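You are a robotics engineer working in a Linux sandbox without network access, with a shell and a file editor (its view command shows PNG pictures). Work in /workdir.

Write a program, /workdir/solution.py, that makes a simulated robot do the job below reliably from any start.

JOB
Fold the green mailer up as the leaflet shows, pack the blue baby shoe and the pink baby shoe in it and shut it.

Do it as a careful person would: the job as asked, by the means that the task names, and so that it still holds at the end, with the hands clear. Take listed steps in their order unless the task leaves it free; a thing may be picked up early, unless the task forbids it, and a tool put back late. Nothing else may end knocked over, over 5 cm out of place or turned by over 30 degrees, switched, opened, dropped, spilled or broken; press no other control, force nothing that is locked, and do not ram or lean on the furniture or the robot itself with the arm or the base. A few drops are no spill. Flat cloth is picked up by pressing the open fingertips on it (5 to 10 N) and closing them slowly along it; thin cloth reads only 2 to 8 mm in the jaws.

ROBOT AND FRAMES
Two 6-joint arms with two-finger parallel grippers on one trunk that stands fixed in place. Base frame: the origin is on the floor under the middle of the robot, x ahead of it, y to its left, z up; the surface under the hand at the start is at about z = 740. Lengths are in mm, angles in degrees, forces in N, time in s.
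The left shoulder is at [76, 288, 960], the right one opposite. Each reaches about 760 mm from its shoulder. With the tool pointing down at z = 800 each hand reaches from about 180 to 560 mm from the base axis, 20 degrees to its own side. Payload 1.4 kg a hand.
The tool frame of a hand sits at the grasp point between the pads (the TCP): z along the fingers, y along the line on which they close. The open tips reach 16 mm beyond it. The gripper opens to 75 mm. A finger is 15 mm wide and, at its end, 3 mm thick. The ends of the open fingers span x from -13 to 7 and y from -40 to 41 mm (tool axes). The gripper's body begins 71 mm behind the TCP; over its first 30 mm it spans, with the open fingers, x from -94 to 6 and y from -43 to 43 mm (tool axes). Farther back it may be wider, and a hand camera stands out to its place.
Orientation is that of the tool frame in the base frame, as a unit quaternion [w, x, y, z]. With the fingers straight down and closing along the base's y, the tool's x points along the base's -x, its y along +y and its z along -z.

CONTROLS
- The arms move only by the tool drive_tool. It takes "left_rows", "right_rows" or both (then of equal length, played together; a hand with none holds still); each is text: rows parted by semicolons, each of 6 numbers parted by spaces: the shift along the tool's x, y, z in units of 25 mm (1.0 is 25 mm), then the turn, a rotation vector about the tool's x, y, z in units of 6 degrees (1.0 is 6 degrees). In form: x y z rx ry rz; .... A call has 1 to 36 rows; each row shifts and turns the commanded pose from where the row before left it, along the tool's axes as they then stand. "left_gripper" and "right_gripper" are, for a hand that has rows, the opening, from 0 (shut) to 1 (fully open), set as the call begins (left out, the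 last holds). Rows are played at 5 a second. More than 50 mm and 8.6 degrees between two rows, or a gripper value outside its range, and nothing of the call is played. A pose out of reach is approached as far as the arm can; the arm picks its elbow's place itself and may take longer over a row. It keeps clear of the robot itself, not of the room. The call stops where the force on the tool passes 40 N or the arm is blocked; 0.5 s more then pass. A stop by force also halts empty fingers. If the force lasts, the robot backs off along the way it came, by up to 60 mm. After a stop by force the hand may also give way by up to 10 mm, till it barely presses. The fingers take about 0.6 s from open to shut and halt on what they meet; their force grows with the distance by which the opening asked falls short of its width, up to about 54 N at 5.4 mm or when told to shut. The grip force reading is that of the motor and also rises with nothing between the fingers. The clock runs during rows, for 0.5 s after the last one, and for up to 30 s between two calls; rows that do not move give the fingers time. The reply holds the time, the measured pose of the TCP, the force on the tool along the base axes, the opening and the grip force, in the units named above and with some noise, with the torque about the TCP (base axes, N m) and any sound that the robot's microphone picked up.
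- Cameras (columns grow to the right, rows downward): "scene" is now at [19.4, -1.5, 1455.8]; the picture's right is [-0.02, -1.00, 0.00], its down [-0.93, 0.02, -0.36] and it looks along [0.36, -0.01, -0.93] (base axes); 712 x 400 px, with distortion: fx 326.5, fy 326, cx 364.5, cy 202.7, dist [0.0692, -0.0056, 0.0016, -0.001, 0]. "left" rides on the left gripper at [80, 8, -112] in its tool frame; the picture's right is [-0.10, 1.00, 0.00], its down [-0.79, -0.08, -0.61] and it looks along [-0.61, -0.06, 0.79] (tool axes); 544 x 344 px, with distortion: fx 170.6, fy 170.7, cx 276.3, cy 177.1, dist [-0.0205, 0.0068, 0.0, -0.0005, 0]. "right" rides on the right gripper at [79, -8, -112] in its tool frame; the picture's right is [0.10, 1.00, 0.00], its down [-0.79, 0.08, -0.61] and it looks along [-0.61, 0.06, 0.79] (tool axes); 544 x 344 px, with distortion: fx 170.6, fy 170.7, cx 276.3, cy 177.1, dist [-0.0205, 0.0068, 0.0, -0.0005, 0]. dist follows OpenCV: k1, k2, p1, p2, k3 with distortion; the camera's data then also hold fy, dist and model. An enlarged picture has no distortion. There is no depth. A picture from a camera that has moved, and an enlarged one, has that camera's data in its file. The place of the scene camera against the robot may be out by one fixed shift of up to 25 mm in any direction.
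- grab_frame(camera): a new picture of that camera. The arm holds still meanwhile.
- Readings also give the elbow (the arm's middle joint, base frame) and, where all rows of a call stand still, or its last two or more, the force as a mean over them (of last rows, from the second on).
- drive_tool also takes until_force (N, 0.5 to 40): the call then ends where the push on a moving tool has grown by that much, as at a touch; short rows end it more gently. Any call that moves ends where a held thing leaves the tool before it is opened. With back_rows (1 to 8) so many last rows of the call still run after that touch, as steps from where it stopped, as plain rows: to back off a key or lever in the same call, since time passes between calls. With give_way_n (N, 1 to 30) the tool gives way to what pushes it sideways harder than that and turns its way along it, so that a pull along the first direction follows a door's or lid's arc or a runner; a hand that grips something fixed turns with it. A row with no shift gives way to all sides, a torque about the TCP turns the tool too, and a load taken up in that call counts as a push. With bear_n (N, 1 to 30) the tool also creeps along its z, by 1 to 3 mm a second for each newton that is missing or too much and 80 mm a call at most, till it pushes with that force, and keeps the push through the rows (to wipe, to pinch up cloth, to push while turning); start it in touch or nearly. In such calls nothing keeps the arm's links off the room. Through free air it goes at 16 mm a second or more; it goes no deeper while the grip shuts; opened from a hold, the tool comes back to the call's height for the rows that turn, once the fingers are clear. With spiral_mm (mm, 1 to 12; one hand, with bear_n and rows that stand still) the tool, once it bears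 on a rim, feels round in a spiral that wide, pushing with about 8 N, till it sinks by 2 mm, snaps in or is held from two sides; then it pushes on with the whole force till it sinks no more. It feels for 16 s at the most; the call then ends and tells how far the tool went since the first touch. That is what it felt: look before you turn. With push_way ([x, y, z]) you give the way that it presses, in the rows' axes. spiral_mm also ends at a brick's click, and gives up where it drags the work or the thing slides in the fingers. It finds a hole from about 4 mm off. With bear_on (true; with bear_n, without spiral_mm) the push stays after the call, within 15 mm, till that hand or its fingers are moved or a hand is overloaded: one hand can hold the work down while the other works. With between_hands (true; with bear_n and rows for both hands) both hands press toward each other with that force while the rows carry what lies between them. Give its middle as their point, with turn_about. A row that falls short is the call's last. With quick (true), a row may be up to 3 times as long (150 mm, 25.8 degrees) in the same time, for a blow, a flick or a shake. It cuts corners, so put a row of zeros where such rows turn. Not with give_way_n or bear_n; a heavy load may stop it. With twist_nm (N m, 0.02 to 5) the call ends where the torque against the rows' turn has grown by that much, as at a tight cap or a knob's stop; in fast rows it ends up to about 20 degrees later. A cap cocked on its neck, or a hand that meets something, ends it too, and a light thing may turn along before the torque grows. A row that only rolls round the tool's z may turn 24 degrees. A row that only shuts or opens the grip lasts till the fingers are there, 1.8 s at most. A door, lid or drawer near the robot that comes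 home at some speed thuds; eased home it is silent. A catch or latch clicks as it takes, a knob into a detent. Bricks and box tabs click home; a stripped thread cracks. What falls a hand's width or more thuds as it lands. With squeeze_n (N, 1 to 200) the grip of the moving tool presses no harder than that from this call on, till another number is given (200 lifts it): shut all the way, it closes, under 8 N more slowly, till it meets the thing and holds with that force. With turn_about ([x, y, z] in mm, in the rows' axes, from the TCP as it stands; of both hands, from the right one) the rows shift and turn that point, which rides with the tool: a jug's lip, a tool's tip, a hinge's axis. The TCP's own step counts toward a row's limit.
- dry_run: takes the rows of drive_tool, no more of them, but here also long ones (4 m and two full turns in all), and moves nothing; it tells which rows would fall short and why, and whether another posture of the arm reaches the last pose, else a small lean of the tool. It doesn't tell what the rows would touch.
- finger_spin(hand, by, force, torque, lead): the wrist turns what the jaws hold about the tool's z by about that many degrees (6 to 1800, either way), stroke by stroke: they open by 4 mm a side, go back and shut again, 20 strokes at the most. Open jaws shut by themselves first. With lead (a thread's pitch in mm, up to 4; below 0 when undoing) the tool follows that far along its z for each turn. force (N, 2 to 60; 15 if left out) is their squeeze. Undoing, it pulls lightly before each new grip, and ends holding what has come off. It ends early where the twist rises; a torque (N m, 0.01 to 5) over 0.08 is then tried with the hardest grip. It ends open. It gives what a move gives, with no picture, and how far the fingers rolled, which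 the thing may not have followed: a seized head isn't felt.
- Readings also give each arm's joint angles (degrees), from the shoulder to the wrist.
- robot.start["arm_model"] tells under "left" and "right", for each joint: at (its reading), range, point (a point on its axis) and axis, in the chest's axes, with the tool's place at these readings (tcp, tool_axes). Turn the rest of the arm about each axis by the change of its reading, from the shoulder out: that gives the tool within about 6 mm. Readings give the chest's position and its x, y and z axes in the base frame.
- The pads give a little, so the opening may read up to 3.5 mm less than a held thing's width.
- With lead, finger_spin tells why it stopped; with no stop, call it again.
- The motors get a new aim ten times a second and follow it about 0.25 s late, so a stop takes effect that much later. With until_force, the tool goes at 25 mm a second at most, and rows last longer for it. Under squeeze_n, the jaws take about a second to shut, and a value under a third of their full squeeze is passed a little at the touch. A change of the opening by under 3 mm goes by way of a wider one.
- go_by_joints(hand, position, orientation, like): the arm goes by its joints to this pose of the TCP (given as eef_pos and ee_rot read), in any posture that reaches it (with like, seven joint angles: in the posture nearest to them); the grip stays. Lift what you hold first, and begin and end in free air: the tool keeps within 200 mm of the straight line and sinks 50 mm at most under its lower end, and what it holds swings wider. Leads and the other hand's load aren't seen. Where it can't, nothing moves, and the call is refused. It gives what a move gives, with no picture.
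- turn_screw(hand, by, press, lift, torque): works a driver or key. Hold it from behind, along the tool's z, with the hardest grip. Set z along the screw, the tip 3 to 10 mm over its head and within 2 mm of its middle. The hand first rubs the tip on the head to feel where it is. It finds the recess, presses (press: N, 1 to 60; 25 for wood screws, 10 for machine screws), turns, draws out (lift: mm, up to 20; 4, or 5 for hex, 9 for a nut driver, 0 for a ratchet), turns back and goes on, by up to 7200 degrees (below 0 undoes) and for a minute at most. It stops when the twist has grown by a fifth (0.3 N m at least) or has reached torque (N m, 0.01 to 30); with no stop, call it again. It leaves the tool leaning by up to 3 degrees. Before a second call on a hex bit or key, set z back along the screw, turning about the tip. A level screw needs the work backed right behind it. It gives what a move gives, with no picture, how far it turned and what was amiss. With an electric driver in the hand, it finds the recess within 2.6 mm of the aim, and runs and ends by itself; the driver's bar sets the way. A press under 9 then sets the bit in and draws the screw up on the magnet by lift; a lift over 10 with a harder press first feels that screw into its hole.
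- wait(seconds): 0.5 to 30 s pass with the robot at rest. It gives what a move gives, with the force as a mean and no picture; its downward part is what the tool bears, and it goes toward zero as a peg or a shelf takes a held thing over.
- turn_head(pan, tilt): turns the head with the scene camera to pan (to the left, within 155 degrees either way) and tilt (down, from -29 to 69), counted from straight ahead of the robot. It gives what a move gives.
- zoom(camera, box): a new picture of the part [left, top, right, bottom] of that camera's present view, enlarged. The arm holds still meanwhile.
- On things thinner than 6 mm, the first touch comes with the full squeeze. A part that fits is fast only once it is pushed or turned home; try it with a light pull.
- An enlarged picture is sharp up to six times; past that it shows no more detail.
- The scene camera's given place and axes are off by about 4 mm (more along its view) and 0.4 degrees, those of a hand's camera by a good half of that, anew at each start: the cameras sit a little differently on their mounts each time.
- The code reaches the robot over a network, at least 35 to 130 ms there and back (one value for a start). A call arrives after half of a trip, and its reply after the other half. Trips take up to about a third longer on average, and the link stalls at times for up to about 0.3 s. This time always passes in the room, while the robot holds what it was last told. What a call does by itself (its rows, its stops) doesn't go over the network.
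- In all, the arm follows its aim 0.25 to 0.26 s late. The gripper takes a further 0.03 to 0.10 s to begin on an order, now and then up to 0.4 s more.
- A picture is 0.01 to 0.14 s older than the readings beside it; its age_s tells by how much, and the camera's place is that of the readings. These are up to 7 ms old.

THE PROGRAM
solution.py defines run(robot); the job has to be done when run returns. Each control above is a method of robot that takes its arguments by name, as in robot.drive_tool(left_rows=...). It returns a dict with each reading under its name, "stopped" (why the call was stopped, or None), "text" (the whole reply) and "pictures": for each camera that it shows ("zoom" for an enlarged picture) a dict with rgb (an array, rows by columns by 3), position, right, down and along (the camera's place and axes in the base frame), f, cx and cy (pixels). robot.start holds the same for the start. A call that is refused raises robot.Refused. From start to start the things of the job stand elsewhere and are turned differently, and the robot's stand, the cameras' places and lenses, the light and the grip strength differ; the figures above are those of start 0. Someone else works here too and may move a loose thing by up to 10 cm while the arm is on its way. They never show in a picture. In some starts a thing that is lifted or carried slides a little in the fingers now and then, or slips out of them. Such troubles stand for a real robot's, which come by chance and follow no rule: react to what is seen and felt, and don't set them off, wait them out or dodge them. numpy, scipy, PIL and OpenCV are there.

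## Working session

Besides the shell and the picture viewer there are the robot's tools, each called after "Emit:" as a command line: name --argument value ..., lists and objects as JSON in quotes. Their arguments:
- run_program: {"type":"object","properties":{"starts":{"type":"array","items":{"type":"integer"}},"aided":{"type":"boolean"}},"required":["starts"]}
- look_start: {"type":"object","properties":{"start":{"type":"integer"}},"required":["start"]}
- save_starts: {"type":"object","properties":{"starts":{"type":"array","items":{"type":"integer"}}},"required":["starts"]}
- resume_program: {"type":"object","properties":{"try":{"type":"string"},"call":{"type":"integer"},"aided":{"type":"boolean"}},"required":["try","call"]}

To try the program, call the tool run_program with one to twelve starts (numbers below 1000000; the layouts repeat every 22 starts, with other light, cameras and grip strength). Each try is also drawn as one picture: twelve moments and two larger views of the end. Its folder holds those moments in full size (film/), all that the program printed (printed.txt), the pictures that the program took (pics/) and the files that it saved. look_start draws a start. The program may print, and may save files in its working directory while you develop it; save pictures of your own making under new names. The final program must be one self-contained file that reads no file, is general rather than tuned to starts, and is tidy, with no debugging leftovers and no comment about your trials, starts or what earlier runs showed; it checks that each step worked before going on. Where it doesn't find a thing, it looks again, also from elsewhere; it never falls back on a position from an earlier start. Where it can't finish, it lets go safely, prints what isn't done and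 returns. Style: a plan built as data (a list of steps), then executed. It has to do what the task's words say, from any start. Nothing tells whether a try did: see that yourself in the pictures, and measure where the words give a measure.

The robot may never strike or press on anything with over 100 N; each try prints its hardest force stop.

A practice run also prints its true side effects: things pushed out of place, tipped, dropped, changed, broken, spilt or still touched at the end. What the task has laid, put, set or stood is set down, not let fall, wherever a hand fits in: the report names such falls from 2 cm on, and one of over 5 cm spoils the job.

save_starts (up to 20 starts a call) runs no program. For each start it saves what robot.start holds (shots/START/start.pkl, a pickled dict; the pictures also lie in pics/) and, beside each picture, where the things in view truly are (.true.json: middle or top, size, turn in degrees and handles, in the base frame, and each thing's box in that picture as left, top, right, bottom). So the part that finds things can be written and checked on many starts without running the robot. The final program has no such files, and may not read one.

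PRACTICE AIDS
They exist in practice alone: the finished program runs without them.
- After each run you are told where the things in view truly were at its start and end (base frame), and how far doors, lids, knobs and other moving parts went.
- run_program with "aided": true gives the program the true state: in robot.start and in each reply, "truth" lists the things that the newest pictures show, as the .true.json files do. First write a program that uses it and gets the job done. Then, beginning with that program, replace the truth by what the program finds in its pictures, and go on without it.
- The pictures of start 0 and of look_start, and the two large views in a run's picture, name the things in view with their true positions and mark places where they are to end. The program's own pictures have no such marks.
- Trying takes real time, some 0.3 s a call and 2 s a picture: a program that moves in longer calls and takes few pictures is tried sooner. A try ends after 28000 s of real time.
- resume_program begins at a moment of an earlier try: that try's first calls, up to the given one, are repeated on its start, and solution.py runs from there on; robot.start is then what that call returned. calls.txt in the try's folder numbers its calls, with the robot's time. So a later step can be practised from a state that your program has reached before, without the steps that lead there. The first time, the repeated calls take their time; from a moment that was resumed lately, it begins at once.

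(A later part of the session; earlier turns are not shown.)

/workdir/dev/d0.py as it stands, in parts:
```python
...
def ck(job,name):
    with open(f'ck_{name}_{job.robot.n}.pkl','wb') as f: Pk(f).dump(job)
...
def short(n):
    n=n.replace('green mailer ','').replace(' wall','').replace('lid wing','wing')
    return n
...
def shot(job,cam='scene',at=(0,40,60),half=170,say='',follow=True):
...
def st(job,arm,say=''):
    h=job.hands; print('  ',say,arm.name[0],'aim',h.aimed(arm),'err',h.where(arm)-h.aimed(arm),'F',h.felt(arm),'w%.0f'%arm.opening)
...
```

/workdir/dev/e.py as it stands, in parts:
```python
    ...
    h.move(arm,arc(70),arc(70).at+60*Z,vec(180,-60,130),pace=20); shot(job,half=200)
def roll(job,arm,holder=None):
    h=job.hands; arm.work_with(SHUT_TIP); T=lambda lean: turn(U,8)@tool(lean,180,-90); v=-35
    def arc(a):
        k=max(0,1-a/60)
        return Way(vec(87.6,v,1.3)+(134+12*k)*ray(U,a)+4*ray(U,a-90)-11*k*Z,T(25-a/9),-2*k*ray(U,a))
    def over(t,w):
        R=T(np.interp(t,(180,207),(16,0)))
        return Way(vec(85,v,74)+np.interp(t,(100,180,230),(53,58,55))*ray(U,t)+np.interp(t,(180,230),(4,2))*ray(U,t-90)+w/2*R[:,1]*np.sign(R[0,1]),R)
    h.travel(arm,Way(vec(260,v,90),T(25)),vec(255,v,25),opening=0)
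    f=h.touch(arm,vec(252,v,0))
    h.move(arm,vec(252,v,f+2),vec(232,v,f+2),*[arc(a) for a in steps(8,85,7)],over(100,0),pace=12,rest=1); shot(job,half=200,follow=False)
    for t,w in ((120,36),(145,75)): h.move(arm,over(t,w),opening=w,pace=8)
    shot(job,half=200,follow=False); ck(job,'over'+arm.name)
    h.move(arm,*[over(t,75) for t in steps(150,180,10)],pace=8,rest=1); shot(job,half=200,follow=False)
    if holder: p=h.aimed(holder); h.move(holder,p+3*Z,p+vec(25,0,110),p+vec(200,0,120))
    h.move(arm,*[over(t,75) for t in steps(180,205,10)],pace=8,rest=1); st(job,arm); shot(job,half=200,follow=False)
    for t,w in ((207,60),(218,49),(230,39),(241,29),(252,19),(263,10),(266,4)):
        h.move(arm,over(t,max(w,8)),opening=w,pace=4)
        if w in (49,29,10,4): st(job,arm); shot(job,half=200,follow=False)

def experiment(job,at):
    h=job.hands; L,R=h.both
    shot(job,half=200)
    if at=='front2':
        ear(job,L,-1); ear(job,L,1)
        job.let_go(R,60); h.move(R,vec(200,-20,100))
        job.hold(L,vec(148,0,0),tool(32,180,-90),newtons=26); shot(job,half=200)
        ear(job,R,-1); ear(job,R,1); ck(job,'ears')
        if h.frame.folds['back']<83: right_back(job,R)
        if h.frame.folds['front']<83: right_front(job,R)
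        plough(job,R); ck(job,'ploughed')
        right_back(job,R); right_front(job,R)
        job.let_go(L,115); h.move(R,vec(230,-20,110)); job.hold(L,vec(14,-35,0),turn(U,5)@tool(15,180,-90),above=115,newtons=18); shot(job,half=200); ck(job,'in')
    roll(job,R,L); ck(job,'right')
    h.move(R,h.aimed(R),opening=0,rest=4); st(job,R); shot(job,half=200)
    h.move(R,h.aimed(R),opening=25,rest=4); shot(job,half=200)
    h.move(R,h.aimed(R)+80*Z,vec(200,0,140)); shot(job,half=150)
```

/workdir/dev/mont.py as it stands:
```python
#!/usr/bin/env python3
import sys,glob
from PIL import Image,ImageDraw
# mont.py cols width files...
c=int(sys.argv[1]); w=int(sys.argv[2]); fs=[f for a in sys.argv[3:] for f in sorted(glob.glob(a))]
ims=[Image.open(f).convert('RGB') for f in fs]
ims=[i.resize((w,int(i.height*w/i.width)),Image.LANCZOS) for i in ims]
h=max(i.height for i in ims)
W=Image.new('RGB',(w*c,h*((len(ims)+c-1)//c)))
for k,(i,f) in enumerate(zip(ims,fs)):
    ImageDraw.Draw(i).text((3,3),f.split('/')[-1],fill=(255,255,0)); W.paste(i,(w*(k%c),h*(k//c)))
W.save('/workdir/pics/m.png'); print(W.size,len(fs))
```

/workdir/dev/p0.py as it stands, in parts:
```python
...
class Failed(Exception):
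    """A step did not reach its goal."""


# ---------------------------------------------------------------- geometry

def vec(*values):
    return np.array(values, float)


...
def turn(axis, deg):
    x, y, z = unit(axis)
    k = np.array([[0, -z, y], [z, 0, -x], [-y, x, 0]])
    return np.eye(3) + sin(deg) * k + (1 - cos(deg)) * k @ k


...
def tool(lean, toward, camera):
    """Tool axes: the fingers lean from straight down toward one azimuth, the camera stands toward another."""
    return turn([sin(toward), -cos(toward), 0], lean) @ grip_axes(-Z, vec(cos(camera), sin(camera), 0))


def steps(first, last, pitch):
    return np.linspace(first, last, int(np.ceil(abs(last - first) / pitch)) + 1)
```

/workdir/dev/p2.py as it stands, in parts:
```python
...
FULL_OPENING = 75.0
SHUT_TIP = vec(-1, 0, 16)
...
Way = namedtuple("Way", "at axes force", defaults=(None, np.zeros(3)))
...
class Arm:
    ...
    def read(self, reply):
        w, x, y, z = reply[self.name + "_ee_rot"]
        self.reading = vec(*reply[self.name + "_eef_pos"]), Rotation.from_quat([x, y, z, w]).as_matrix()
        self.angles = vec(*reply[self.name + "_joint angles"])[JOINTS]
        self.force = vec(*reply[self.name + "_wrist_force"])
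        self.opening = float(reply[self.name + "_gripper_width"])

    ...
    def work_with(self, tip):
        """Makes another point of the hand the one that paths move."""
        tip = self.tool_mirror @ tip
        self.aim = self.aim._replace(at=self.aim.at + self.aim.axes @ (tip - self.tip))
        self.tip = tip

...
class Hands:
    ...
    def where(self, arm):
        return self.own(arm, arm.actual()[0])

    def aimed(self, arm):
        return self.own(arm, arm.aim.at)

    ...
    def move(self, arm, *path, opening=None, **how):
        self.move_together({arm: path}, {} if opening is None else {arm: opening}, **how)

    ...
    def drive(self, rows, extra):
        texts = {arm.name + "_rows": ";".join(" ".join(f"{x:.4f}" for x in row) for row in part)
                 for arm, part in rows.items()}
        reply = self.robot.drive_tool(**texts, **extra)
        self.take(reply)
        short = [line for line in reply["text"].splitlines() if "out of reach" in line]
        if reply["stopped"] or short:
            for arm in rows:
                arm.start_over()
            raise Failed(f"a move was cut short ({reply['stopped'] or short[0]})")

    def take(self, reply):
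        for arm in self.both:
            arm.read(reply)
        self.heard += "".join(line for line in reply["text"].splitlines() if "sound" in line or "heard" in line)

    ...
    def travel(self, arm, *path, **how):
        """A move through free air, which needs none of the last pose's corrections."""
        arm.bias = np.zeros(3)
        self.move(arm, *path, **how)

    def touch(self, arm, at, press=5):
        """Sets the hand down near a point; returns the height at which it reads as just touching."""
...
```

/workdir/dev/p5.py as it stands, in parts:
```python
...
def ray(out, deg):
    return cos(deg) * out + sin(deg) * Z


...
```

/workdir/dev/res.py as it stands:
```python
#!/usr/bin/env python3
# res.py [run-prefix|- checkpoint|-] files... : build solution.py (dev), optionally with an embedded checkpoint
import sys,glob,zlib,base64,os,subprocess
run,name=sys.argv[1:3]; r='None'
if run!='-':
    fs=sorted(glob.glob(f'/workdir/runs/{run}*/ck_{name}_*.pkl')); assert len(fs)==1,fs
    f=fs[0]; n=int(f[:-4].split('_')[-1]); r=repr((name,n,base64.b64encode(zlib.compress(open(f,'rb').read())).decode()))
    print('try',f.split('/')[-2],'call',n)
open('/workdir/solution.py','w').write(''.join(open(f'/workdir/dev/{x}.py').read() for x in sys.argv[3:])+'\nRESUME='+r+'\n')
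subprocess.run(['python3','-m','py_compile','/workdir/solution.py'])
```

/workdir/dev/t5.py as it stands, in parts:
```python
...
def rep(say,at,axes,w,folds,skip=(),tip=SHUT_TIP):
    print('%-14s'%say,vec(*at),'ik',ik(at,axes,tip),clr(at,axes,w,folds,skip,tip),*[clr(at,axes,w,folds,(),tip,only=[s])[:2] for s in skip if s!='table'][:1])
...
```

```bash
cd /workdir; ls runs/046_start12/pics/*.png | tail -9; dev/mont.py 3 620 $(ls runs/046_start12/pics/*.png | tail -6)
```

```text
runs/046_start12/pics/259_zoom.png
runs/046_start12/pics/261_zoom.png
runs/046_start12/pics/268_zoom.png
runs/046_start12/pics/275_zoom.png
runs/046_start12/pics/278_zoom.png
runs/046_start12/pics/280_zoom.png
runs/046_start12/pics/283_zoom.png
runs/046_start12/pics/286_zoom.png
runs/046_start12/pics/290_zoom.png
(1860, 692) 6
```

View /workdir/pics/m.png

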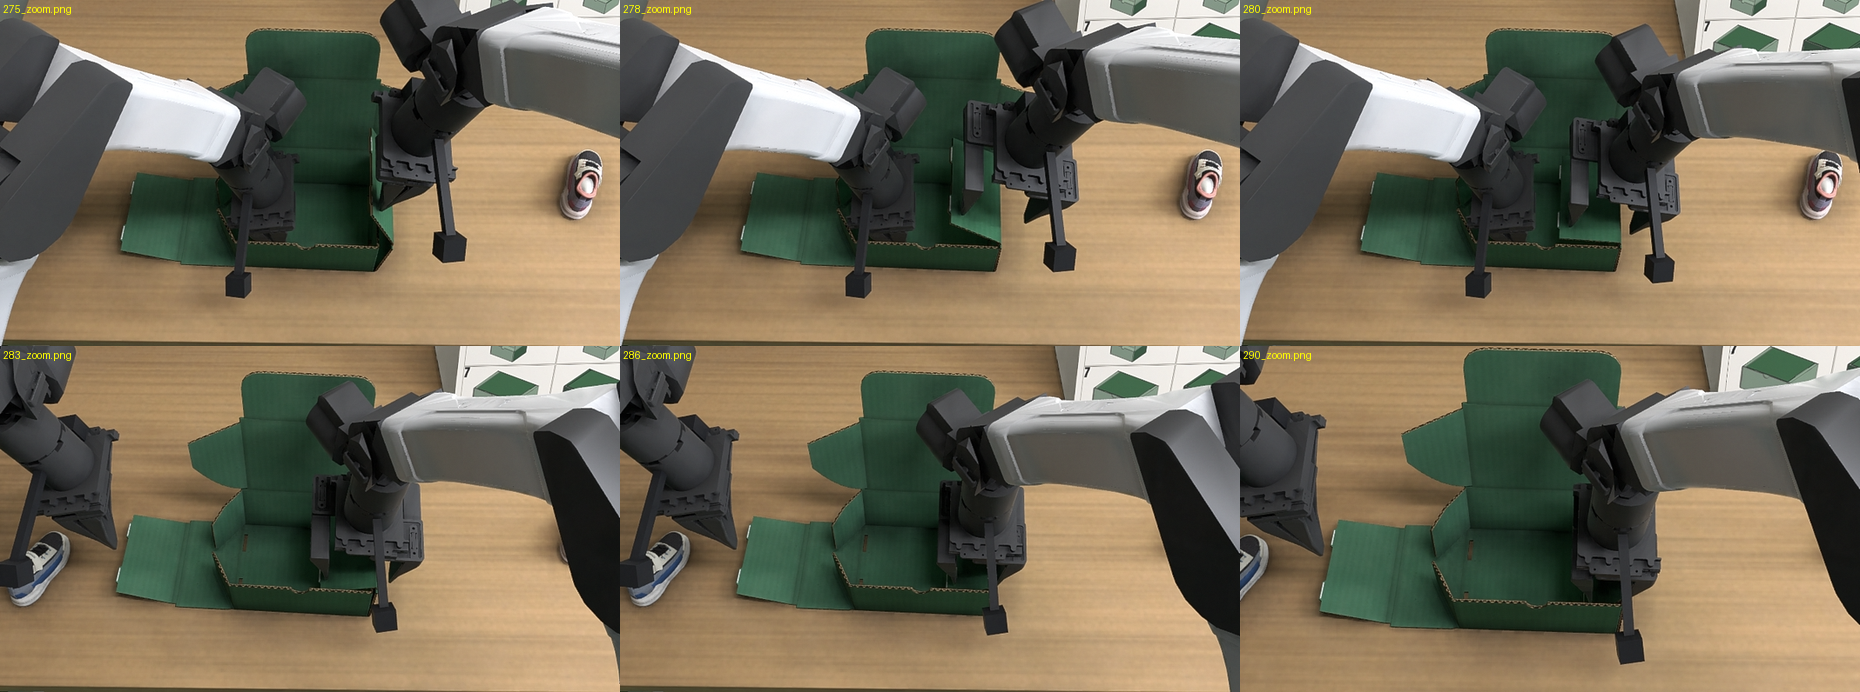

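```bash
cd /workdir/dev; python3 - <<'E'
s=open('p0.py').read()
s=s.replace('''    """A step did not reach its goal."""
''','''    """A step did not reach its goal."""


class Slipped(Failed):
    """What the jaws had between them has left them."""
''')
open('p0.py','w').write(s)
s=open('p2.py').read()
s=s.replace('''            raise Failed(f"a move was cut short ({reply['stopped'] or short[0]})")''','''            why = reply["stopped"] or short[0]
            raise (Slipped if "left the tool" in why else Failed)(f"a move was cut short ({why})")''')
open('p2.py','w').write(s)
s=open('e.py').read()
a=s.index('def roll('); b=s.index('def experiment')
s=s[:a]+'''def roll(job,arm,holder=None,skip=False):
    h=job.hands; T=lambda lean: turn(U,8)@tool(lean,180,-90); v=-35
    def arc(a):
        k=max(0,1-a/60)
        return Way(vec(87.6,v,1.3)+(134+12*k)*ray(U,a)+4*ray(U,a-90)-11*k*Z,T(25-a/9),-2*k*ray(U,a))
    def over(t,w):
        R=T(np.interp(t,(180,207),(16,0)))
        return Way(vec(85,v,74)+np.interp(t,(100,180,230),(53,58,55))*ray(U,t)+np.interp(t,(180,230),(4,2))*ray(U,t-90)+w/2*R[:,1]*np.sign(R[0,1]),R)
    if not skip:
        arm.work_with(SHUT_TIP)
        h.travel(arm,Way(vec(260,v,90),T(25)),vec(255,v,25),opening=0)
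        f=h.touch(arm,vec(252,v,0))
        h.move(arm,vec(252,v,f+2),vec(232,v,f+2),*[arc(a) for a in steps(8,85,7)],over(100,0),pace=12,rest=1); shot(job,half=200,follow=False)
        for t,w in ((120,36),(145,75)): h.move(arm,over(t,w),opening=w,pace=8)
        shot(job,half=200,follow=False); ck(job,'over'+arm.name)
    h.move(arm,*[over(t,75) for t in steps(150,180,10)],pace=8,rest=1); shot(job,half=200,follow=False)
    if holder: p=h.aimed(holder); h.move(holder,p+3*Z,p+vec(25,0,110),p+vec(200,0,120))
    h.move(arm,*[over(t,75) for t in steps(180,205,10)],pace=8,rest=1); st(job,arm); shot(job,half=200,follow=False)
    for t,w in ((207,60),(222,45),(240,30),(257,15),(266,0)):
        try: h.move(arm,over(t,max(w,8)),opening=w,pace=4,rest=2)
        except Slipped: print('slipped'); h.move(arm,over(t,max(w,8)),opening=w,pace=4,rest=2)
        st(job,arm); shot(job,half=200,follow=False)

'''+s[b:]
s=s.replace("roll(job,R,L); ck","roll(job,R,L,at=='overright'); ck")
open('e.py','w').write(s)
E
./res.py 046 overright p0 p1 p2 p3 p5 d0 e
```

```text
try 046_start12 call 230
```

Emit:
resume_program --try "046_start12" --call 230 --aided true

```text
start 12: the program ran to its end; ended at 474 s after 16 calls; force stops 0; side effects: shoe mailer right side is still touched; shoe mailer right inner is still touched; picture: runs/047_start12/film.png
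truly, at the start (base frame, mm): green mailer middle [386.0, -37.0, 741.0], turned -80.0 degrees; blue baby shoe middle [400.0, 349.0, 768.0], turned -22.0 degrees; green mailer inside top [390.0, -37.0, 743.0], turned -80.0 degrees; pink baby shoe middle [468.0, -381.0, 768.0], turned -26.0 degrees; green mailer right front ear middle [309.0, -167.0, 741.0], turned to -0.0 degrees (shut 90.0, open 0.0); green mailer left wall top middle [356.0, 125.0, 741.0], turned to 0.0 degrees (shut 90.0, open 0.0); green mailer left inner wall middle [349.0, 163.0, 741.0], turned to 0.0 degrees (shut 90.0, open 0.0); green mailer left outer wall middle [363.0, 86.0, 741.0], turned to -0.0 degrees (shut 90.0, open 0.0); green mailer left front ear middle [268.0, 57.0, 741.0], turned to -0.0 degrees (shut 90.0, open 0.0); green mailer front wall middle [288.0, -55.0, 741.0], turned to 0.0 degrees (shut 90.0, open 0.0); green mailer right outer wall middle [409.0, -160.0, 741.0], turned to 0.0 degrees (shut 90.0, open 0.0); green mailer right wall top middle [416.0, -199.0, 741.0], turned to 0.0 degrees (shut 90.0, open 0.0); green mailer right inner wall middle [423.0, -238.0, 741.0], turned to 0.0 degrees (shut 90.0, open 0.0); green mailer left back ear middle [463.0, 93.0, 741.0], turned to 0.0 degrees (shut 90.0, open 0.0); green mailer right back ear middle [504.0, -131.0, 741.0], turned to 0.0 degrees (shut 90.0, open 0.0); green mailer back wall middle [485.0, -19.0, 741.0], turned to -0.0 degrees (shut 90.0, open 0.0)
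truly, at the end (base frame, mm): green mailer middle [407.0, 2.0, 741.0], turned -91.0 degrees; blue baby shoe middle [400.0, 349.0, 768.0], turned -22.0 degrees; green mailer inside top [411.0, 2.0, 743.0], turned -91.0 degrees; pink baby shoe middle [468.0, -381.0, 768.0], turned -26.0 degrees; green mailer right front ear middle [370.0, -82.0, 777.0], turned to 90.0 degrees (shut 90.0, open 0.0); green mailer right inner wall middle [406.0, -76.0, 783.0], turned to 121.7 degrees (shut 90.0, open 0.0); green mailer right outer wall middle [406.0, -86.0, 778.0], turned to 90.3 degrees (shut 90.0, open 0.0); green mailer right wall top middle [406.0, -83.0, 817.0], turned to 50.7 degrees (shut 90.0, open 0.0); green mailer right back ear middle [446.0, -84.0, 780.0], turned to 89.9 degrees (shut 90.0, open 0.0); green mailer front wall middle [343.0, 3.0, 778.0], turned to 89.3 degrees (shut 90.0, open 0.0); green mailer left inner wall middle [411.0, 205.0, 751.0], turned to 15.0 degrees (shut 90.0, open 0.0); green mailer back wall middle [476.0, 1.0, 778.0], turned to 82.0 degrees (shut 90.0, open 0.0); green mailer left wall top middle [410.0, 167.0, 742.0], turned to 0.7 degrees (shut 90.0, open 0.0); green mailer left front ear middle [370.0, 101.0, 777.0], turned to 61.3 degrees (shut 90.0, open 0.0); green mailer right lid wing middle [486.0, -104.0, 876.0], turned to 0.1 degrees (shut 90.0, open 0.0); green mailer left lid wing middle [482.0, 104.0, 877.0], turned to 14.5 degrees (shut 90.0, open 0.0)
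truly, parts that move: green mailer right front ear turns from 90 (shut) to 0 (open) degrees: -0 at the start, -14.3 to 150.2 on the way, 90 at the end; green mailer left wall top turns from 90 (shut) to 0 (open) degrees: 0 at the start, -0.1 to 1.1 on the way, 0.7 at the end; green mailer left inner wall turns from 90 (shut) to 0 (open) degrees: 0 at the start, 0 to 15 on the way, 15 at the end; green mailer left outer wall turns from 90 (shut) to 0 (open) degrees: -0 at the start, -0.1 to 0.6 on the way, 0 at the end; green mailer left front ear turns from 90 (shut) to 0 (open) degrees: -0 at the start, -14.3 to 114 on the way, 61.3 at the end; green mailer front wall turns from 90 (shut) to 0 (open) degrees: 0 at the start, 0 to 92.1 on the way, 89.3 at the end; green mailer right outer wall turns from 90 (shut) to 0 (open) degrees: 0 at the start, -0.2 to 90.3 on the way, 90.3 at the end; green mailer right wall top turns from 90 (shut) to 0 (open) degrees: 0 at the start, 0 to 50.7 on the way, 50.7 at the end
 [231]  406,-7,-92   
 [233]  406,-7,-92  Rinn=77 
    r aim [ 70.  -34.9  52.1] err [-8.6  1.4  1.1] F [ 2.2 -2.9  1.9] w75
 [236]  408,0,-93  lid=3 RBear=89 Rinn=105 Rout=88 Rtop=12 
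    r aim [ 63.4 -35.   51. ] err [-5.8  0.8  1.5] F [-0.1 -0.3  1.8] w60
 [238]  408,-1,-93  Rinn=110 Rout=87 Rtop=10 
    r aim [ 64.7 -35.   38.6] err [-4.4  0.4  1.5] F [-0.1 -0.1  3.2] w45
 [240]  408,0,-92  Rinn=126 Rout=89 Rtop=9 
slipped
    r aim [ 70.8 -35.   27.4] err [-4.8  0.6  2.4] F [-2.4  1.9  2.5] w30
 [243]  408,2,-92  Lwin=14 RBear=90 Rinn=128 Rout=90 Rtop=26 
slipped
FAILED a move was cut short (stopped in row 4 (right hand): the held thing left the tool; the commanded pose is now the measured one) ['roll:770', 'move:326', 'move_together:334', 'follow:358']
    l aim [224.7 -36.9 122.9] err [-1.1 -0.1 -2.8] F [0.1 0.2 0.2] w0
    r aim [ 73.2 -33.9  23.2] err [0. 0. 0.] F [-0.6 -0.7  2. ] w15
 [246]  407,2,-91  Rinn=122 Rtop=51
```

```bash
cd /workdir/dev; python3 - <<'E'
s=open('p2.py').read()
s=s.replace('''    def take(self, reply):''','''    def grip(self, arm, opening, rows=5, **how):
        self.drive({arm: [np.zeros(6)] * rows}, {arm.name + "_gripper": opening / FULL_OPENING, **how})

    def take(self, reply):''')
open('p2.py','w').write(s)
s=open('e.py').read()
a=s.index('    for t,w in ((207,60)'); b=s.index('def experiment')
s=s[:a]+'''    for t,w in ((207,60),(222,45),(245,38)):
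        h.grip(arm,w,3)
        try: h.move(arm,over(t,w),pace=4,rest=1)
        except Slipped: print('slipped')
        st(job,arm); shot(job,half=200,follow=False)
    h.grip(arm,0,8); st(job,arm); print(job.robot.last['text']); shot(job,half=200,follow=False)

'''+s[b:]
s=s.replace("    h.move(R,h.aimed(R),opening=0,rest=4); st(job,R); shot(job,half=200)\n    h.move(R,h.aimed(R),opening=25,rest=4); shot(job,half=200)","    h.grip(R,25); shot(job,half=200)")
open('e.py','w').write(s)
E
./res.py 046 overright p0 p1 p2 p3 p5 d0 e
```

```text
try 046_start12 call 230
```

Emit:
resume_program --try "046_start12" --call 230 --aided true

```text
start 12: the program ran to its end; ended at 485 s after 21 calls; force stops 0; side effects: shoe mailer front is still touched; shoe mailer right side is still touched; shoe mailer right inner is still touched; picture: runs/048_start12/film.png
truly, at the start (base frame, mm): green mailer middle [386.0, -37.0, 741.0], turned -80.0 degrees; blue baby shoe middle [400.0, 349.0, 768.0], turned -22.0 degrees; green mailer inside top [390.0, -37.0, 743.0], turned -80.0 degrees; pink baby shoe middle [468.0, -381.0, 768.0], turned -26.0 degrees; green mailer right front ear middle [309.0, -167.0, 741.0], turned to -0.0 degrees (shut 90.0, open 0.0); green mailer left wall top middle [356.0, 125.0, 741.0], turned to 0.0 degrees (shut 90.0, open 0.0); green mailer left inner wall middle [349.0, 163.0, 741.0], turned to 0.0 degrees (shut 90.0, open 0.0); green mailer left outer wall middle [363.0, 86.0, 741.0], turned to -0.0 degrees (shut 90.0, open 0.0); green mailer left front ear middle [268.0, 57.0, 741.0], turned to -0.0 degrees (shut 90.0, open 0.0); green mailer front wall middle [288.0, -55.0, 741.0], turned to 0.0 degrees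 (shut 90.0, open 0.0); green mailer right outer wall middle [409.0, -160.0, 741.0], turned to 0.0 degrees (shut 90.0, open 0.0); green mailer right wall top middle [416.0, -199.0, 741.0], turned to 0.0 degrees (shut 90.0, open 0.0); green mailer right inner wall middle [423.0, -238.0, 741.0], turned to 0.0 degrees (shut 90.0, open 0.0); green mailer left back ear middle [463.0, 93.0, 741.0], turned to 0.0 degrees (shut 90.0, open 0.0); green mailer right back ear middle [504.0, -131.0, 741.0], turned to 0.0 degrees (shut 90.0, open 0.0); green mailer back wall middle [485.0, -19.0, 741.0], turned to -0.0 degrees (shut 90.0, open 0.0)
truly, at the end (base frame, mm): green mailer middle [408.0, -141.0, 812.0], turned -81.0 degrees; blue baby shoe middle [400.0, 349.0, 768.0], turned -22.0 degrees; green mailer inside top [412.0, -140.0, 811.0], turned -81.0 degrees; pink baby shoe middle [468.0, -381.0, 768.0], turned -26.0 degrees; green mailer right front ear middle [405.0, -212.0, 886.0], turned to 89.6 degrees (shut 90.0, open 0.0); green mailer right outer wall middle [439.0, -215.0, 864.0], turned to 89.9 degrees (shut 90.0, open 0.0); green mailer right inner wall middle [440.0, -197.0, 866.0], turned to 119.2 degrees (shut 90.0, open 0.0); green mailer right wall top middle [458.0, -202.0, 895.0], turned to 40.5 degrees (shut 90.0, open 0.0); green mailer front wall middle [366.0, -131.0, 877.0], turned to 81.4 degrees (shut 90.0, open 0.0); green mailer right back ear middle [474.0, -211.0, 844.0], turned to 89.6 degrees (shut 90.0, open 0.0); green mailer back wall middle [485.0, -130.0, 807.0], turned to 81.4 degrees (shut 90.0, open 0.0); green mailer right lid wing middle [560.0, -203.0, 906.0], turned to 0.1 degrees (shut 90.0, open 0.0); green mailer lid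 middle [545.0, -103.0, 881.0], turned to 1.8 degrees (shut 90.0, open 0.0); green mailer left front ear middle [375.0, -35.0, 843.0], turned to 61.2 degrees (shut 90.0, open 0.0); green mailer left inner wall middle [384.0, 57.0, 773.0], turned to 14.9 degrees (shut 90.0, open 0.0); green mailer left back ear middle [451.0, -33.0, 796.0], turned to 55.4 degrees (shut 90.0, open 0.0)
truly, parts that move: green mailer right front ear turns from 90 (shut) to 0 (open) degrees: -0 at the start, -0 to 90 on the way, 89.6 at the end; green mailer left wall top turns from 90 (shut) to 0 (open) degrees: 0 at the start, 0 to 0.9 on the way, 0.5 at the end; green mailer left inner wall turns from 90 (shut) to 0 (open) degrees: 0 at the start, 0 to 15 on the way, 14.9 at the end; green mailer left outer wall turns from 90 (shut) to 0 (open) degrees: -0 at the start, -0 to -0 on the way, 0 at the end; green mailer left front ear turns from 90 (shut) to 0 (open) degrees: -0 at the start, -0 to 61.4 on the way, 61.2 at the end; green mailer front wall turns from 90 (shut) to 0 (open) degrees: 0 at the start, 0 to 89.5 on the way, 81.4 at the end; green mailer right outer wall turns from 90 (shut) to 0 (open) degrees: 0 at the start, 0 to 90.4 on the way, 89.9 at the end; green mailer right wall top turns from 90 (shut) to 0 (open) degrees: 0 at the start, 0 to 56.8 on the way, 40.5 at the end
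 [231]  406,-7,-92   
 [233]  406,-7,-92  Rinn=77 
    r aim [ 70.  -34.9  52.1] err [-8.5  1.   1.6] F [ 2.2 -3.   1.9] w75
 [236]  408,0,-93  lid=3 RBear=89 Rinn=106 Rout=88 Rtop=12 
    r aim [ 63.4 -35.   51. ] err [-5.5  0.9  0.5] F [ 0.9 -1.1  1.5] w60
 [239]  408,-2,-93  Rinn=110 Rtop=10 
    r aim [ 64.7 -35.   38.6] err [-3.7  0.6  1.2] F [-0.8 -0.6  2.7] w45
 [242]  408,-1,-92  Rinn=127 Rout=89 Rtop=8 
    r aim [ 78.9 -35.   25. ] err [-9.3  1.5  2.2] F [-0.5 -0.9  4.4] w38
 [245]  408,-3,-91  Lwin=14 RBear=90 Rinn=132 Rout=90 Rtop=17 
    r aim [ 78.9 -35.   25. ] err [-1.6  0.6  0. ] F [ 1.  -2.4  0.9] w8
time: 476.0
left_eef_pos: [374.2, 217.3, 879.6]
left_ee_rot: [0.054, -0.009, 0.987, -0.154]
left_wrist_force: [0.8, -0.5, 0.4]
left_mean force: [0.68, -0.16, -0.37]
left_torque: [0.05, -0.03, 0.03]
left_gripper_width: 0.0
left_grip_force: 38.4
left_joint angles: [5.2, 17.2, 0.0, 109.2, 45.5, 73.1, 7.5]
left_elbow: [160.9, 293.4, 1211.6]
right_eef_pos: [366.1, -85.4, 782.5]
right_ee_rot: [0.058, -0.003, 0.998, -0.002]
right_wrist_force: [-2.4, -0.9, 0.9]
right_mean force: [-1.7, -0.93, 1.62]
right_torque: [-0.06, 0.0, -0.01]
right_gripper_width: 8.4
right_grip_force: 49.8
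right_joint angles: [33.1, 37.4, 0.0, 101.0, 36.2, 93.8, 32.6]
right_elbow: [209.5, -202.0, 1168.5]
right joints allow a turn about the tool's z of: [80.0, -160.0]
chest position: [-0.1, -0.2, 960.2]
chest axes: [[1.0, 0.0, 0.0], [0.0, 1.0, 0.0], [0.0, 0.0, 1.0]]
head pan, tilt: [0.0, 60.1]
 [247]  408,0,-92 tilt1 bac=82 Rinn=123 Rtop=57 
 [249]  407,-6,-91  Rinn=118 Rtop=44 
 [251]  408,-141,-81 tilt34 bac=81 fro=81 lid=2 Rinn=119 Rtop=40
```

```bash
cd /workdir/dev; cat > /tmp/a.py <<'E'
exec(open('t5.py').read())
F={'back':85,'front':90,'right back ear':90,'right front ear':90,'left back ear':55,'left front ear':55,'right inner':90,'right top':90,'right outer':90,'left inner':14}
for t in (35,40,45):
  T=turn(U,t)@tool(0,180,-90)
  for z in (25,15,10):
    rep('t%d'%t,(84.6,30,z),T,10,F,skip=('right top','right inner','right outer','right back ear','right front ear'))
E
python3 /tmp/a.py
python3 - <<'E'
s=open('e.py').read()
s=s.replace('''        R=T(np.interp(t,(180,207),(16,0)))
        return Way(vec(85,v,74)''','''        k=np.interp(t,(180,222),(0,1)); R=turn(U,34*k)@T(np.interp(t,(180,207),(16,0)))
        return Way(vec(85,v+65*k,74)''')
a=s.index('    h.grip(arm,0,8)'); b=s.index('def experiment')
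s=s[:a]+'''    h.grip(arm,0,8,squeeze_n=5); st(job,arm); shot(job,half=200,follow=False); ck(job,'shut'+arm.name)
    p=h.where(arm)
    for z in range(22,-30,-4):
        try: h.move(arm,vec(p[0],p[1],z),pace=4,rest=1)
        except Slipped: print('slipped')
        st(job,arm); 
        if arm.force[2]>8: shot(job,half=200,follow=False)
        if arm.force[2]>31: break
    print(job.robot.last['text'][-300:])
    h.move(arm,vec(p[0],p[1],16),pace=4,rest=1)

'''+s[b:]
s=s.replace("h.grip(R,25); shot(job,half=200)\n    h.move(R,h.aimed(R)+80*Z,vec(200,0,140)); shot(job,half=150)","h.grip(R,40,squeeze_n=200); shot(job,half=200)")
open('e.py','w').write(s)
E
./res.py 046 overright p0 p1 p2 p3 p5 d0 e
```

```text
t35            [85. 30. 25.] ik 52 (11.9, 'body', 'right wing') (0.7, 'f+1')
t35            [85. 30. 15.] ik 52 (6.5, 'f+0', 'base') (0.7, 'f+1')
t35            [85. 30. 10.] ik 52 (2.5, 'f-0', 'base') (-0.9, 'body')
t40            [85. 30. 25.] ik 48 (13.1, 'f+0', 'base') (0.7, 'f+1')
t40            [85. 30. 15.] ik 47 (6.2, 'f-0', 'base') (-0.5, 'body')
t40            [85. 30. 10.] ik 47 (2.8, 'f-0', 'base') (-3.8, 'body')
t45            [85. 30. 25.] ik 43 (12.8, 'f+0', 'base') (0.7, 'f+1')
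t45            [85. 30. 15.] ik 43 (5.8, 'f-0', 'base') (-4.5, 'body')
t45            [85. 30. 10.] ik 43 (2.2, 'f-0', 'base') (-6.6, 'body')
try 046_start12 call 230
```

Emit:
resume_program --try "046_start12" --call 230 --aided true

```text
start 12: the program ran to its end; ended at 494 s after 32 calls; force stops 1, the hardest at 41 N; side effects: shoe mailer right side is still touched; shoe mailer right inner is still touched; shoe mailer front is still touched; picture: runs/049_start12/film.png
truly, at the start (base frame, mm): green mailer middle [386.0, -37.0, 741.0], turned -80.0 degrees; blue baby shoe middle [400.0, 349.0, 768.0], turned -22.0 degrees; green mailer inside top [390.0, -37.0, 743.0], turned -80.0 degrees; pink baby shoe middle [468.0, -381.0, 768.0], turned -26.0 degrees; green mailer right front ear middle [309.0, -167.0, 741.0], turned to -0.0 degrees (shut 90.0, open 0.0); green mailer left wall top middle [356.0, 125.0, 741.0], turned to 0.0 degrees (shut 90.0, open 0.0); green mailer left inner wall middle [349.0, 163.0, 741.0], turned to 0.0 degrees (shut 90.0, open 0.0); green mailer left outer wall middle [363.0, 86.0, 741.0], turned to -0.0 degrees (shut 90.0, open 0.0); green mailer left front ear middle [268.0, 57.0, 741.0], turned to -0.0 degrees (shut 90.0, open 0.0); green mailer front wall middle [288.0, -55.0, 741.0], turned to 0.0 degrees (shut 90.0, open 0.0); green mailer right outer wall middle [409.0, -160.0, 741.0], turned to 0.0 degrees (shut 90.0, open 0.0); green mailer right wall top middle [416.0, -199.0, 741.0], turned to 0.0 degrees (shut 90.0, open 0.0); green mailer right inner wall middle [423.0, -238.0, 741.0], turned to 0.0 degrees (shut 90.0, open 0.0); green mailer left back ear middle [463.0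, 93.0, 741.0], turned to 0.0 degrees (shut 90.0, open 0.0); green mailer right back ear middle [504.0, -131.0, 741.0], turned to 0.0 degrees (shut 90.0, open 0.0); green mailer back wall middle [485.0, -19.0, 741.0], turned to -0.0 degrees (shut 90.0, open 0.0)
truly, at the end (base frame, mm): green mailer middle [468.0, 12.0, 742.0], turned -87.0 degrees; blue baby shoe middle [400.0, 349.0, 768.0], turned -22.0 degrees; green mailer inside top [472.0, 12.0, 743.0], turned -87.0 degrees; pink baby shoe middle [468.0, -381.0, 768.0], turned -26.0 degrees; green mailer right front ear middle [434.0, -75.0, 779.0], turned to 90.0 degrees (shut 90.0, open 0.0); green mailer right outer wall middle [473.0, -76.0, 778.0], turned to 90.3 degrees (shut 90.0, open 0.0); green mailer right inner wall middle [472.0, -66.0, 783.0], turned to 122.1 degrees (shut 90.0, open 0.0); green mailer right wall top middle [473.0, -73.0, 817.0], turned to 50.2 degrees (shut 90.0, open 0.0); green mailer right back ear middle [513.0, -71.0, 780.0], turned to 90.0 degrees (shut 90.0, open 0.0); green mailer front wall middle [400.0, 8.0, 777.0], turned to 84.6 degrees (shut 90.0, open 0.0); green mailer back wall middle [536.0, 16.0, 778.0], turned to 82.4 degrees (shut 90.0, open 0.0); green mailer right lid wing middle [553.0, -88.0, 877.0], turned to 0.1 degrees (shut 90.0, open 0.0); green mailer left inner wall middle [455.0, 214.0, 751.0], turned to 15.0 degrees (shut 90.0, open 0.0); green mailer left front ear middle [420.0, 108.0, 779.0], turned to 61.2 degrees (shut 90.0, open 0.0); green mailer lid middle [547.0, 17.0, 876.0], turned to 2.0 degrees (shut 90.0, open 0.0); green mailer left wall top middle [458.0, 176.0, 742.0], turned to 0.6 degrees (shut 90.0, open 0.0)
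truly, parts that move: green mailer right front ear turns from 90 (shut) to 0 (open) degrees: -0 at the start, -0 to 90.5 on the way, 90 at the end; green mailer left wall top turns from 90 (shut) to 0 (open) degrees: 0 at the start, 0 to 0.9 on the way, 0.6 at the end; green mailer left inner wall turns from 90 (shut) to 0 (open) degrees: 0 at the start, 0 to 15 on the way, 15 at the end; green mailer left outer wall turns from 90 (shut) to 0 (open) degrees: -0 at the start, -0 to -0 on the way, 0 at the end; green mailer left front ear turns from 90 (shut) to 0 (open) degrees: -0 at the start, -0 to 61.4 on the way, 61.2 at the end; green mailer front wall turns from 90 (shut) to 0 (open) degrees: 0 at the start, 0 to 89.5 on the way, 84.6 at the end; green mailer right outer wall turns from 90 (shut) to 0 (open) degrees: 0 at the start, 0 to 90.3 on the way, 90.3 at the end; green mailer right wall top turns from 90 (shut) to 0 (open) degrees: 0 at the start, 0 to 50.2 on the way, 50.2 at the end
 [231]  406,-7,-92   
 [233]  406,-7,-92  Rinn=78 Rtop=14 
    r aim [70.   4.1 52.2] err [-4.2 -3.   0.6] F [ 0.2 -0.6  2.3] w75
 [236]  435,-2,-85  lid=3 Rinn=108 Rtop=10 
    r aim [63.4  6.8 51. ] err [-4.1 -2.1 -0.7] F [ 0.4 -1.   3. ] w60
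 [239]  436,-2,-85  RBear=89 Rinn=113 Rout=88 Rtop=9 
    r aim [64.7 30.  38.6] err [-4.3 -2.2 -1.2] F [ 0.3 -0.3  2.3] w45
 [242]  446,0,-86  Rinn=133 Rout=90 Rtop=8 
    r aim [78.9 30.  25. ] err [-11.9   6.5   6.2] F [-2.  -1.4  5.6] w38
 [245]  454,-2,-88  fro=89 Rinn=132 Rtop=16 
    r aim [78.9 30.  25. ] err [-9.1  6.8  5.5] F [ 0.5 -0.9  3.5] w31
 [247]  455,-2,-88  fro=87 Rinn=129 Rtop=25 
    r aim [69.8 36.8 22. ] err [-3.8  5.3  4.2] F [ 3.  -1.2  5. ] w28
    r aim [69.8 36.8 18. ] err [-2.5  5.8  6. ] F [ 2.3 -3.2  9.2] w24
 [250]  460,1,-88  bac=82 fro=84 Rinn=126 Rtop=39 
    r aim [69.8 36.8 14. ] err [-2.5  7.4  7.3] F [ 4.1 -2.3 10.8] w21
 [252]  460,3,-87  RBear=90 Rinn=124 Rtop=45 
    r aim [69.8 36.8 10. ] err [-3.6  9.3  9.3] F [ 4.4 -2.4 16.1] w18
 [254]  461,5,-87  lid=2 Rinn=123 Rtop=49 
    r aim [69.8 36.8  6. ] err [-3.8  9.6 12.6] F [ 8.4 -6.5 25.9] w18
 [256]  461,5,-87  Rtop=50 
    r aim [69.8 36.8  2. ] err [-7.1 14.5 16.3] F [ 7.  -7.3 28.6] w18
 [258]  465,9,-87   
    r aim [69.8 36.8 -2. ] err [-6.6 14.8 17.1] F [ 8.9 -9.1 30.7] w17
 [260]  465,10,-87  Rinn=122 Rtop=50 
FAILED a move was cut short (stopped in row 3 (right hand): the force on the tool passed its limit at 41 N (the readings are from after the stop); the commanded pose is now the measured one) ['roll:779', 'move:326', 'move_together:334', 'follow:358']
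    l aim [224.7 -36.9 122.9] err [-1.2 -0.9 -2.2] F [-0.1  0.4  0.7] w0
    r aim [60.3 58.6 23. ] err [0. 0. 0.] F [ 3.8 -2.2 13.6] w17
 [262]  468,12,-87
```

```bash
cd /workdir/dev; cat > /tmp/a.py <<'E'
exec(open('t5.py').read())
F0={'back':88,'front':90,'right back ear':88,'right front ear':88,'left back ear':55,'left front ear':55,'left inner':14}
T=lambda lean: turn(V,lean)@turn(U,42)@tool(0,180,-90); v=22
print(tool(20,180,-90)[:,2],T(20)[:,2])
for a in (0,10,30,60,85):
    k=max(0,1-a/60); at=vec(87.6,v,1.3)+(134+12*k)*ray(U,a)+4*ray(U,a-90)-11*k*Z*(a>0)+(5*Z if a==0 else 0)
    rep('a%d'%a,at,T(25-a/9),0,{**F0,'right outer':max(0,a-12),'right inner':14+a/6},skip=('right inner',))
for t,w in ((100,0),(120,36),(145,75),(180,75),(205,75),(222,45),(245,38)):
    R=T(np.interp(t,(180,207),(16,0)))
    at=vec(85,v,74)+np.interp(t,(100,180,230),(53,58,55))*ray(U,t)+np.interp(t,(180,230),(4,2))*ray(U,t-90)+w/2*R[:,1]*np.sign(R[0,1])
    rep('t%d'%t,at,R,w,{**F0,'right outer':90,'right top':10,'right inner':t-100},skip=('right inner',))
E
python3 /tmp/a.py
```

```text
[-0.  0. -1.] [-0.  1. -1.]
a0             [234.  22.   2.] ik 25 (10.8, 'f-1', 'table') (-3.0, 'f+0')
a10            [230.  22.  13.] ik 25 (22.0, 'f-1', 'table') (-3.3, 'f+0')
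a30            [211.  22.  62.] ik 26 (33.2, 'f-0', 'right top') (-3.0, 'f-0')
a60            [158.  22. 115.] ik 33 (37.8, 'f+0', 'right top') (-1.7, 'f-0')
a85            [103.  22. 134.] ik 41 (34.4, 'f+0', 'right top') (-1.1, 'f+0')
t100           [ 80.  22. 127.] ik 43 (25.6, 'body', 'tuck') (-2.7, 'f+0')
t120           [ 79.  22. 118.] ik 42 (20.9, 'f-0', 'right top') (-2.8, 'f+0')
t145           [78. 22. 99.] ik 40 (17.4, 'f-0', 'right outer') (-2.3, 'f+0')
t180           [63. 22. 68.] ik 40 (7.0, 'f-0', 'right outer') (-2.6, 'f+0')
t205           [70. 22. 52.] ik 47 (18.0, 'f-0', 'right outer') (-2.9, 'f+0')
t222           [65. 22. 39.] ik 48 (-1.7, 'f-0', 'right outer') (-2.6, 'f+0')
t245           [79. 22. 25.] ik 45 (0.8, 'body', 'right top') (-0.6, 'f+0')
```

```bash
cd /workdir/dev; python3 - <<'E'
s=open('e.py').read()
s=s.replace("T=lambda lean: turn(U,8)@tool(lean,180,-90); v=-35","T=lambda lean: turn(V,lean)@turn(U,38)@tool(0,180,-90); v=22")
s=s.replace('''        k=np.interp(t,(180,222),(0,1)); R=turn(U,34*k)@T(np.interp(t,(180,207),(16,0)))
        return Way(vec(85,v+65*k,74)''','''        R=T(np.interp(t,(180,207),(16,0)))
        return Way(vec(85,v,74)''')
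s=s.replace("(245,38)):","(240,38)):")
s=s.replace("h.grip(arm,0,8,squeeze_n=5); st(job,arm);","h.grip(arm,0,6); st(job,arm); shot(job,half=200,follow=False); h.grip(arm,0,4,squeeze_n=5); st(job,arm);")
open('e.py','w').write(s)
E
./res.py 046 in p0 p1 p2 p3 p5 d0 e
```

```text
try 046_start12 call 221
```

Emit:
resume_program --try "046_start12" --call 221 --aided true

```text
start 12: the program ran to its end; ended at 447 s after 6 calls; force stops 1, the hardest at 43 N; side effects: shoe mailer is still touched; picture: runs/050_start12/film.png
truly, at the start (base frame, mm): green mailer middle [386.0, -37.0, 741.0], turned -80.0 degrees; blue baby shoe middle [400.0, 349.0, 768.0], turned -22.0 degrees; green mailer inside top [390.0, -37.0, 743.0], turned -80.0 degrees; pink baby shoe middle [468.0, -381.0, 768.0], turned -26.0 degrees; green mailer right front ear middle [309.0, -167.0, 741.0], turned to -0.0 degrees (shut 90.0, open 0.0); green mailer left wall top middle [356.0, 125.0, 741.0], turned to 0.0 degrees (shut 90.0, open 0.0); green mailer left inner wall middle [349.0, 163.0, 741.0], turned to 0.0 degrees (shut 90.0, open 0.0); green mailer left outer wall middle [363.0, 86.0, 741.0], turned to -0.0 degrees (shut 90.0, open 0.0); green mailer left front ear middle [268.0, 57.0, 741.0], turned to -0.0 degrees (shut 90.0, open 0.0); green mailer front wall middle [288.0, -55.0, 741.0], turned to 0.0 degrees (shut 90.0, open 0.0); green mailer right outer wall middle [409.0, -160.0, 741.0], turned to 0.0 degrees (shut 90.0, open 0.0); green mailer right wall top middle [416.0, -199.0, 741.0], turned to 0.0 degrees (shut 90.0, open 0.0); green mailer right inner wall middle [423.0, -238.0, 741.0], turned to 0.0 degrees (shut 90.0, open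 0.0); green mailer left back ear middle [463.0, 93.0, 741.0], turned to 0.0 degrees (shut 90.0, open 0.0); green mailer right back ear middle [504.0, -131.0, 741.0], turned to 0.0 degrees (shut 90.0, open 0.0); green mailer back wall middle [485.0, -19.0, 741.0], turned to -0.0 degrees (shut 90.0, open 0.0)
truly, at the end (base frame, mm): green mailer middle [406.0, -7.0, 741.0], turned -92.0 degrees; green mailer inside top [410.0, -7.0, 743.0], turned -92.0 degrees; pink baby shoe middle [468.0, -381.0, 768.0], turned -26.0 degrees; green mailer front wall middle [342.0, -4.0, 778.0], turned to 89.5 degrees (shut 90.0, open 0.0); green mailer right inner wall middle [399.0, -210.0, 751.0], turned to 13.7 degrees (shut 90.0, open 0.0); green mailer left front ear middle [370.0, 93.0, 777.0], turned to 61.4 degrees (shut 90.0, open 0.0); green mailer right wall top middle [400.0, -171.0, 742.0], turned to 0.8 degrees (shut 90.0, open 0.0); green mailer left outer wall middle [410.0, 118.0, 742.0], turned to 0.0 degrees (shut 90.0, open 0.0); green mailer left back ear middle [454.0, 93.0, 779.0], turned to 55.8 degrees (shut 90.0, open 0.0); green mailer back wall middle [474.0, -9.0, 778.0], turned to 83.0 degrees (shut 90.0, open 0.0); green mailer right front ear middle [367.0, -91.0, 777.0], turned to 89.0 degrees (shut 90.0, open 0.0); green mailer right outer wall middle [401.0, -132.0, 742.0], turned to 0.0 degrees (shut 90.0, open 0.0); green mailer left wall top middle [412.0, 158.0, 742.0], turned to 0.9 degrees (shut 90.0, open 0.0); green mailer right back ear middle [442.0, -97.0, 780.0], turned to 82.7 degrees (shut 90.0, open 0.0); green mailer lid middle [483.0, -9.0, 876.0], turned to 3.0 degrees (shut 90.0, open 0.0); green mailer left inner wall middle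 [413.0, 196.0, 752.0], turned to 15.0 degrees (shut 90.0, open 0.0)
truly, parts that move: green mailer right front ear turns from 90 (shut) to 0 (open) degrees: -0 at the start, -14.3 to 150.2 on the way, 89 at the end; green mailer left wall top turns from 90 (shut) to 0 (open) degrees: 0 at the start, -0.1 to 1.1 on the way, 0.9 at the end; green mailer left inner wall turns from 90 (shut) to 0 (open) degrees: 0 at the start, 0 to 15 on the way, 15 at the end; green mailer left outer wall turns from 90 (shut) to 0 (open) degrees: -0 at the start, -0.1 to 0.6 on the way, 0 at the end; green mailer left front ear turns from 90 (shut) to 0 (open) degrees: -0 at the start, -14.3 to 114 on the way, 61.4 at the end; green mailer front wall turns from 90 (shut) to 0 (open) degrees: 0 at the start, 0 to 92.1 on the way, 89.5 at the end; green mailer right outer wall turns from 90 (shut) to 0 (open) degrees: 0 at the start, -0.2 to 0 on the way, 0 at the end; green mailer right wall top turns from 90 (shut) to 0 (open) degrees: 0 at the start, 0 to 1.3 on the way, 0.8 at the end
 [222]  406,-7,-92   
FAILED a move was cut short (stopped in row 5 (right hand): the force on the tool passed its limit at 43 N (the readings are from after the stop); the commanded pose is now the measured one) ['roll:764', 'touch:400', 'move:326', 'move_together:334', 'follow:358']
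    l aim [ 24.7 -36.9   2.9] err [ 3.3 -6.  -2.9] F [1.  0.1 6.7] w0
    r aim [248.4  21.7   3.6] err [0. 0. 0.] F [ 0.5 -1.7  2.2] w0
 [227]  406,-7,-92
```

```bash
cd /workdir; tail -7 runs/050_start12/calls.txt | cut -c1-420; dev/mont.py 2 600 $(ls runs/050_start12/pics/*.png | tail -2)
```

```text
221 438.1 s zoom
222 438.2 s zoom
223 442.7 s drive_tool
224 444.1 s drive_tool
225 445.2 s drive_tool
226 446.7 s drive_tool
227 446.8 s zoom
(1200, 335) 2
```

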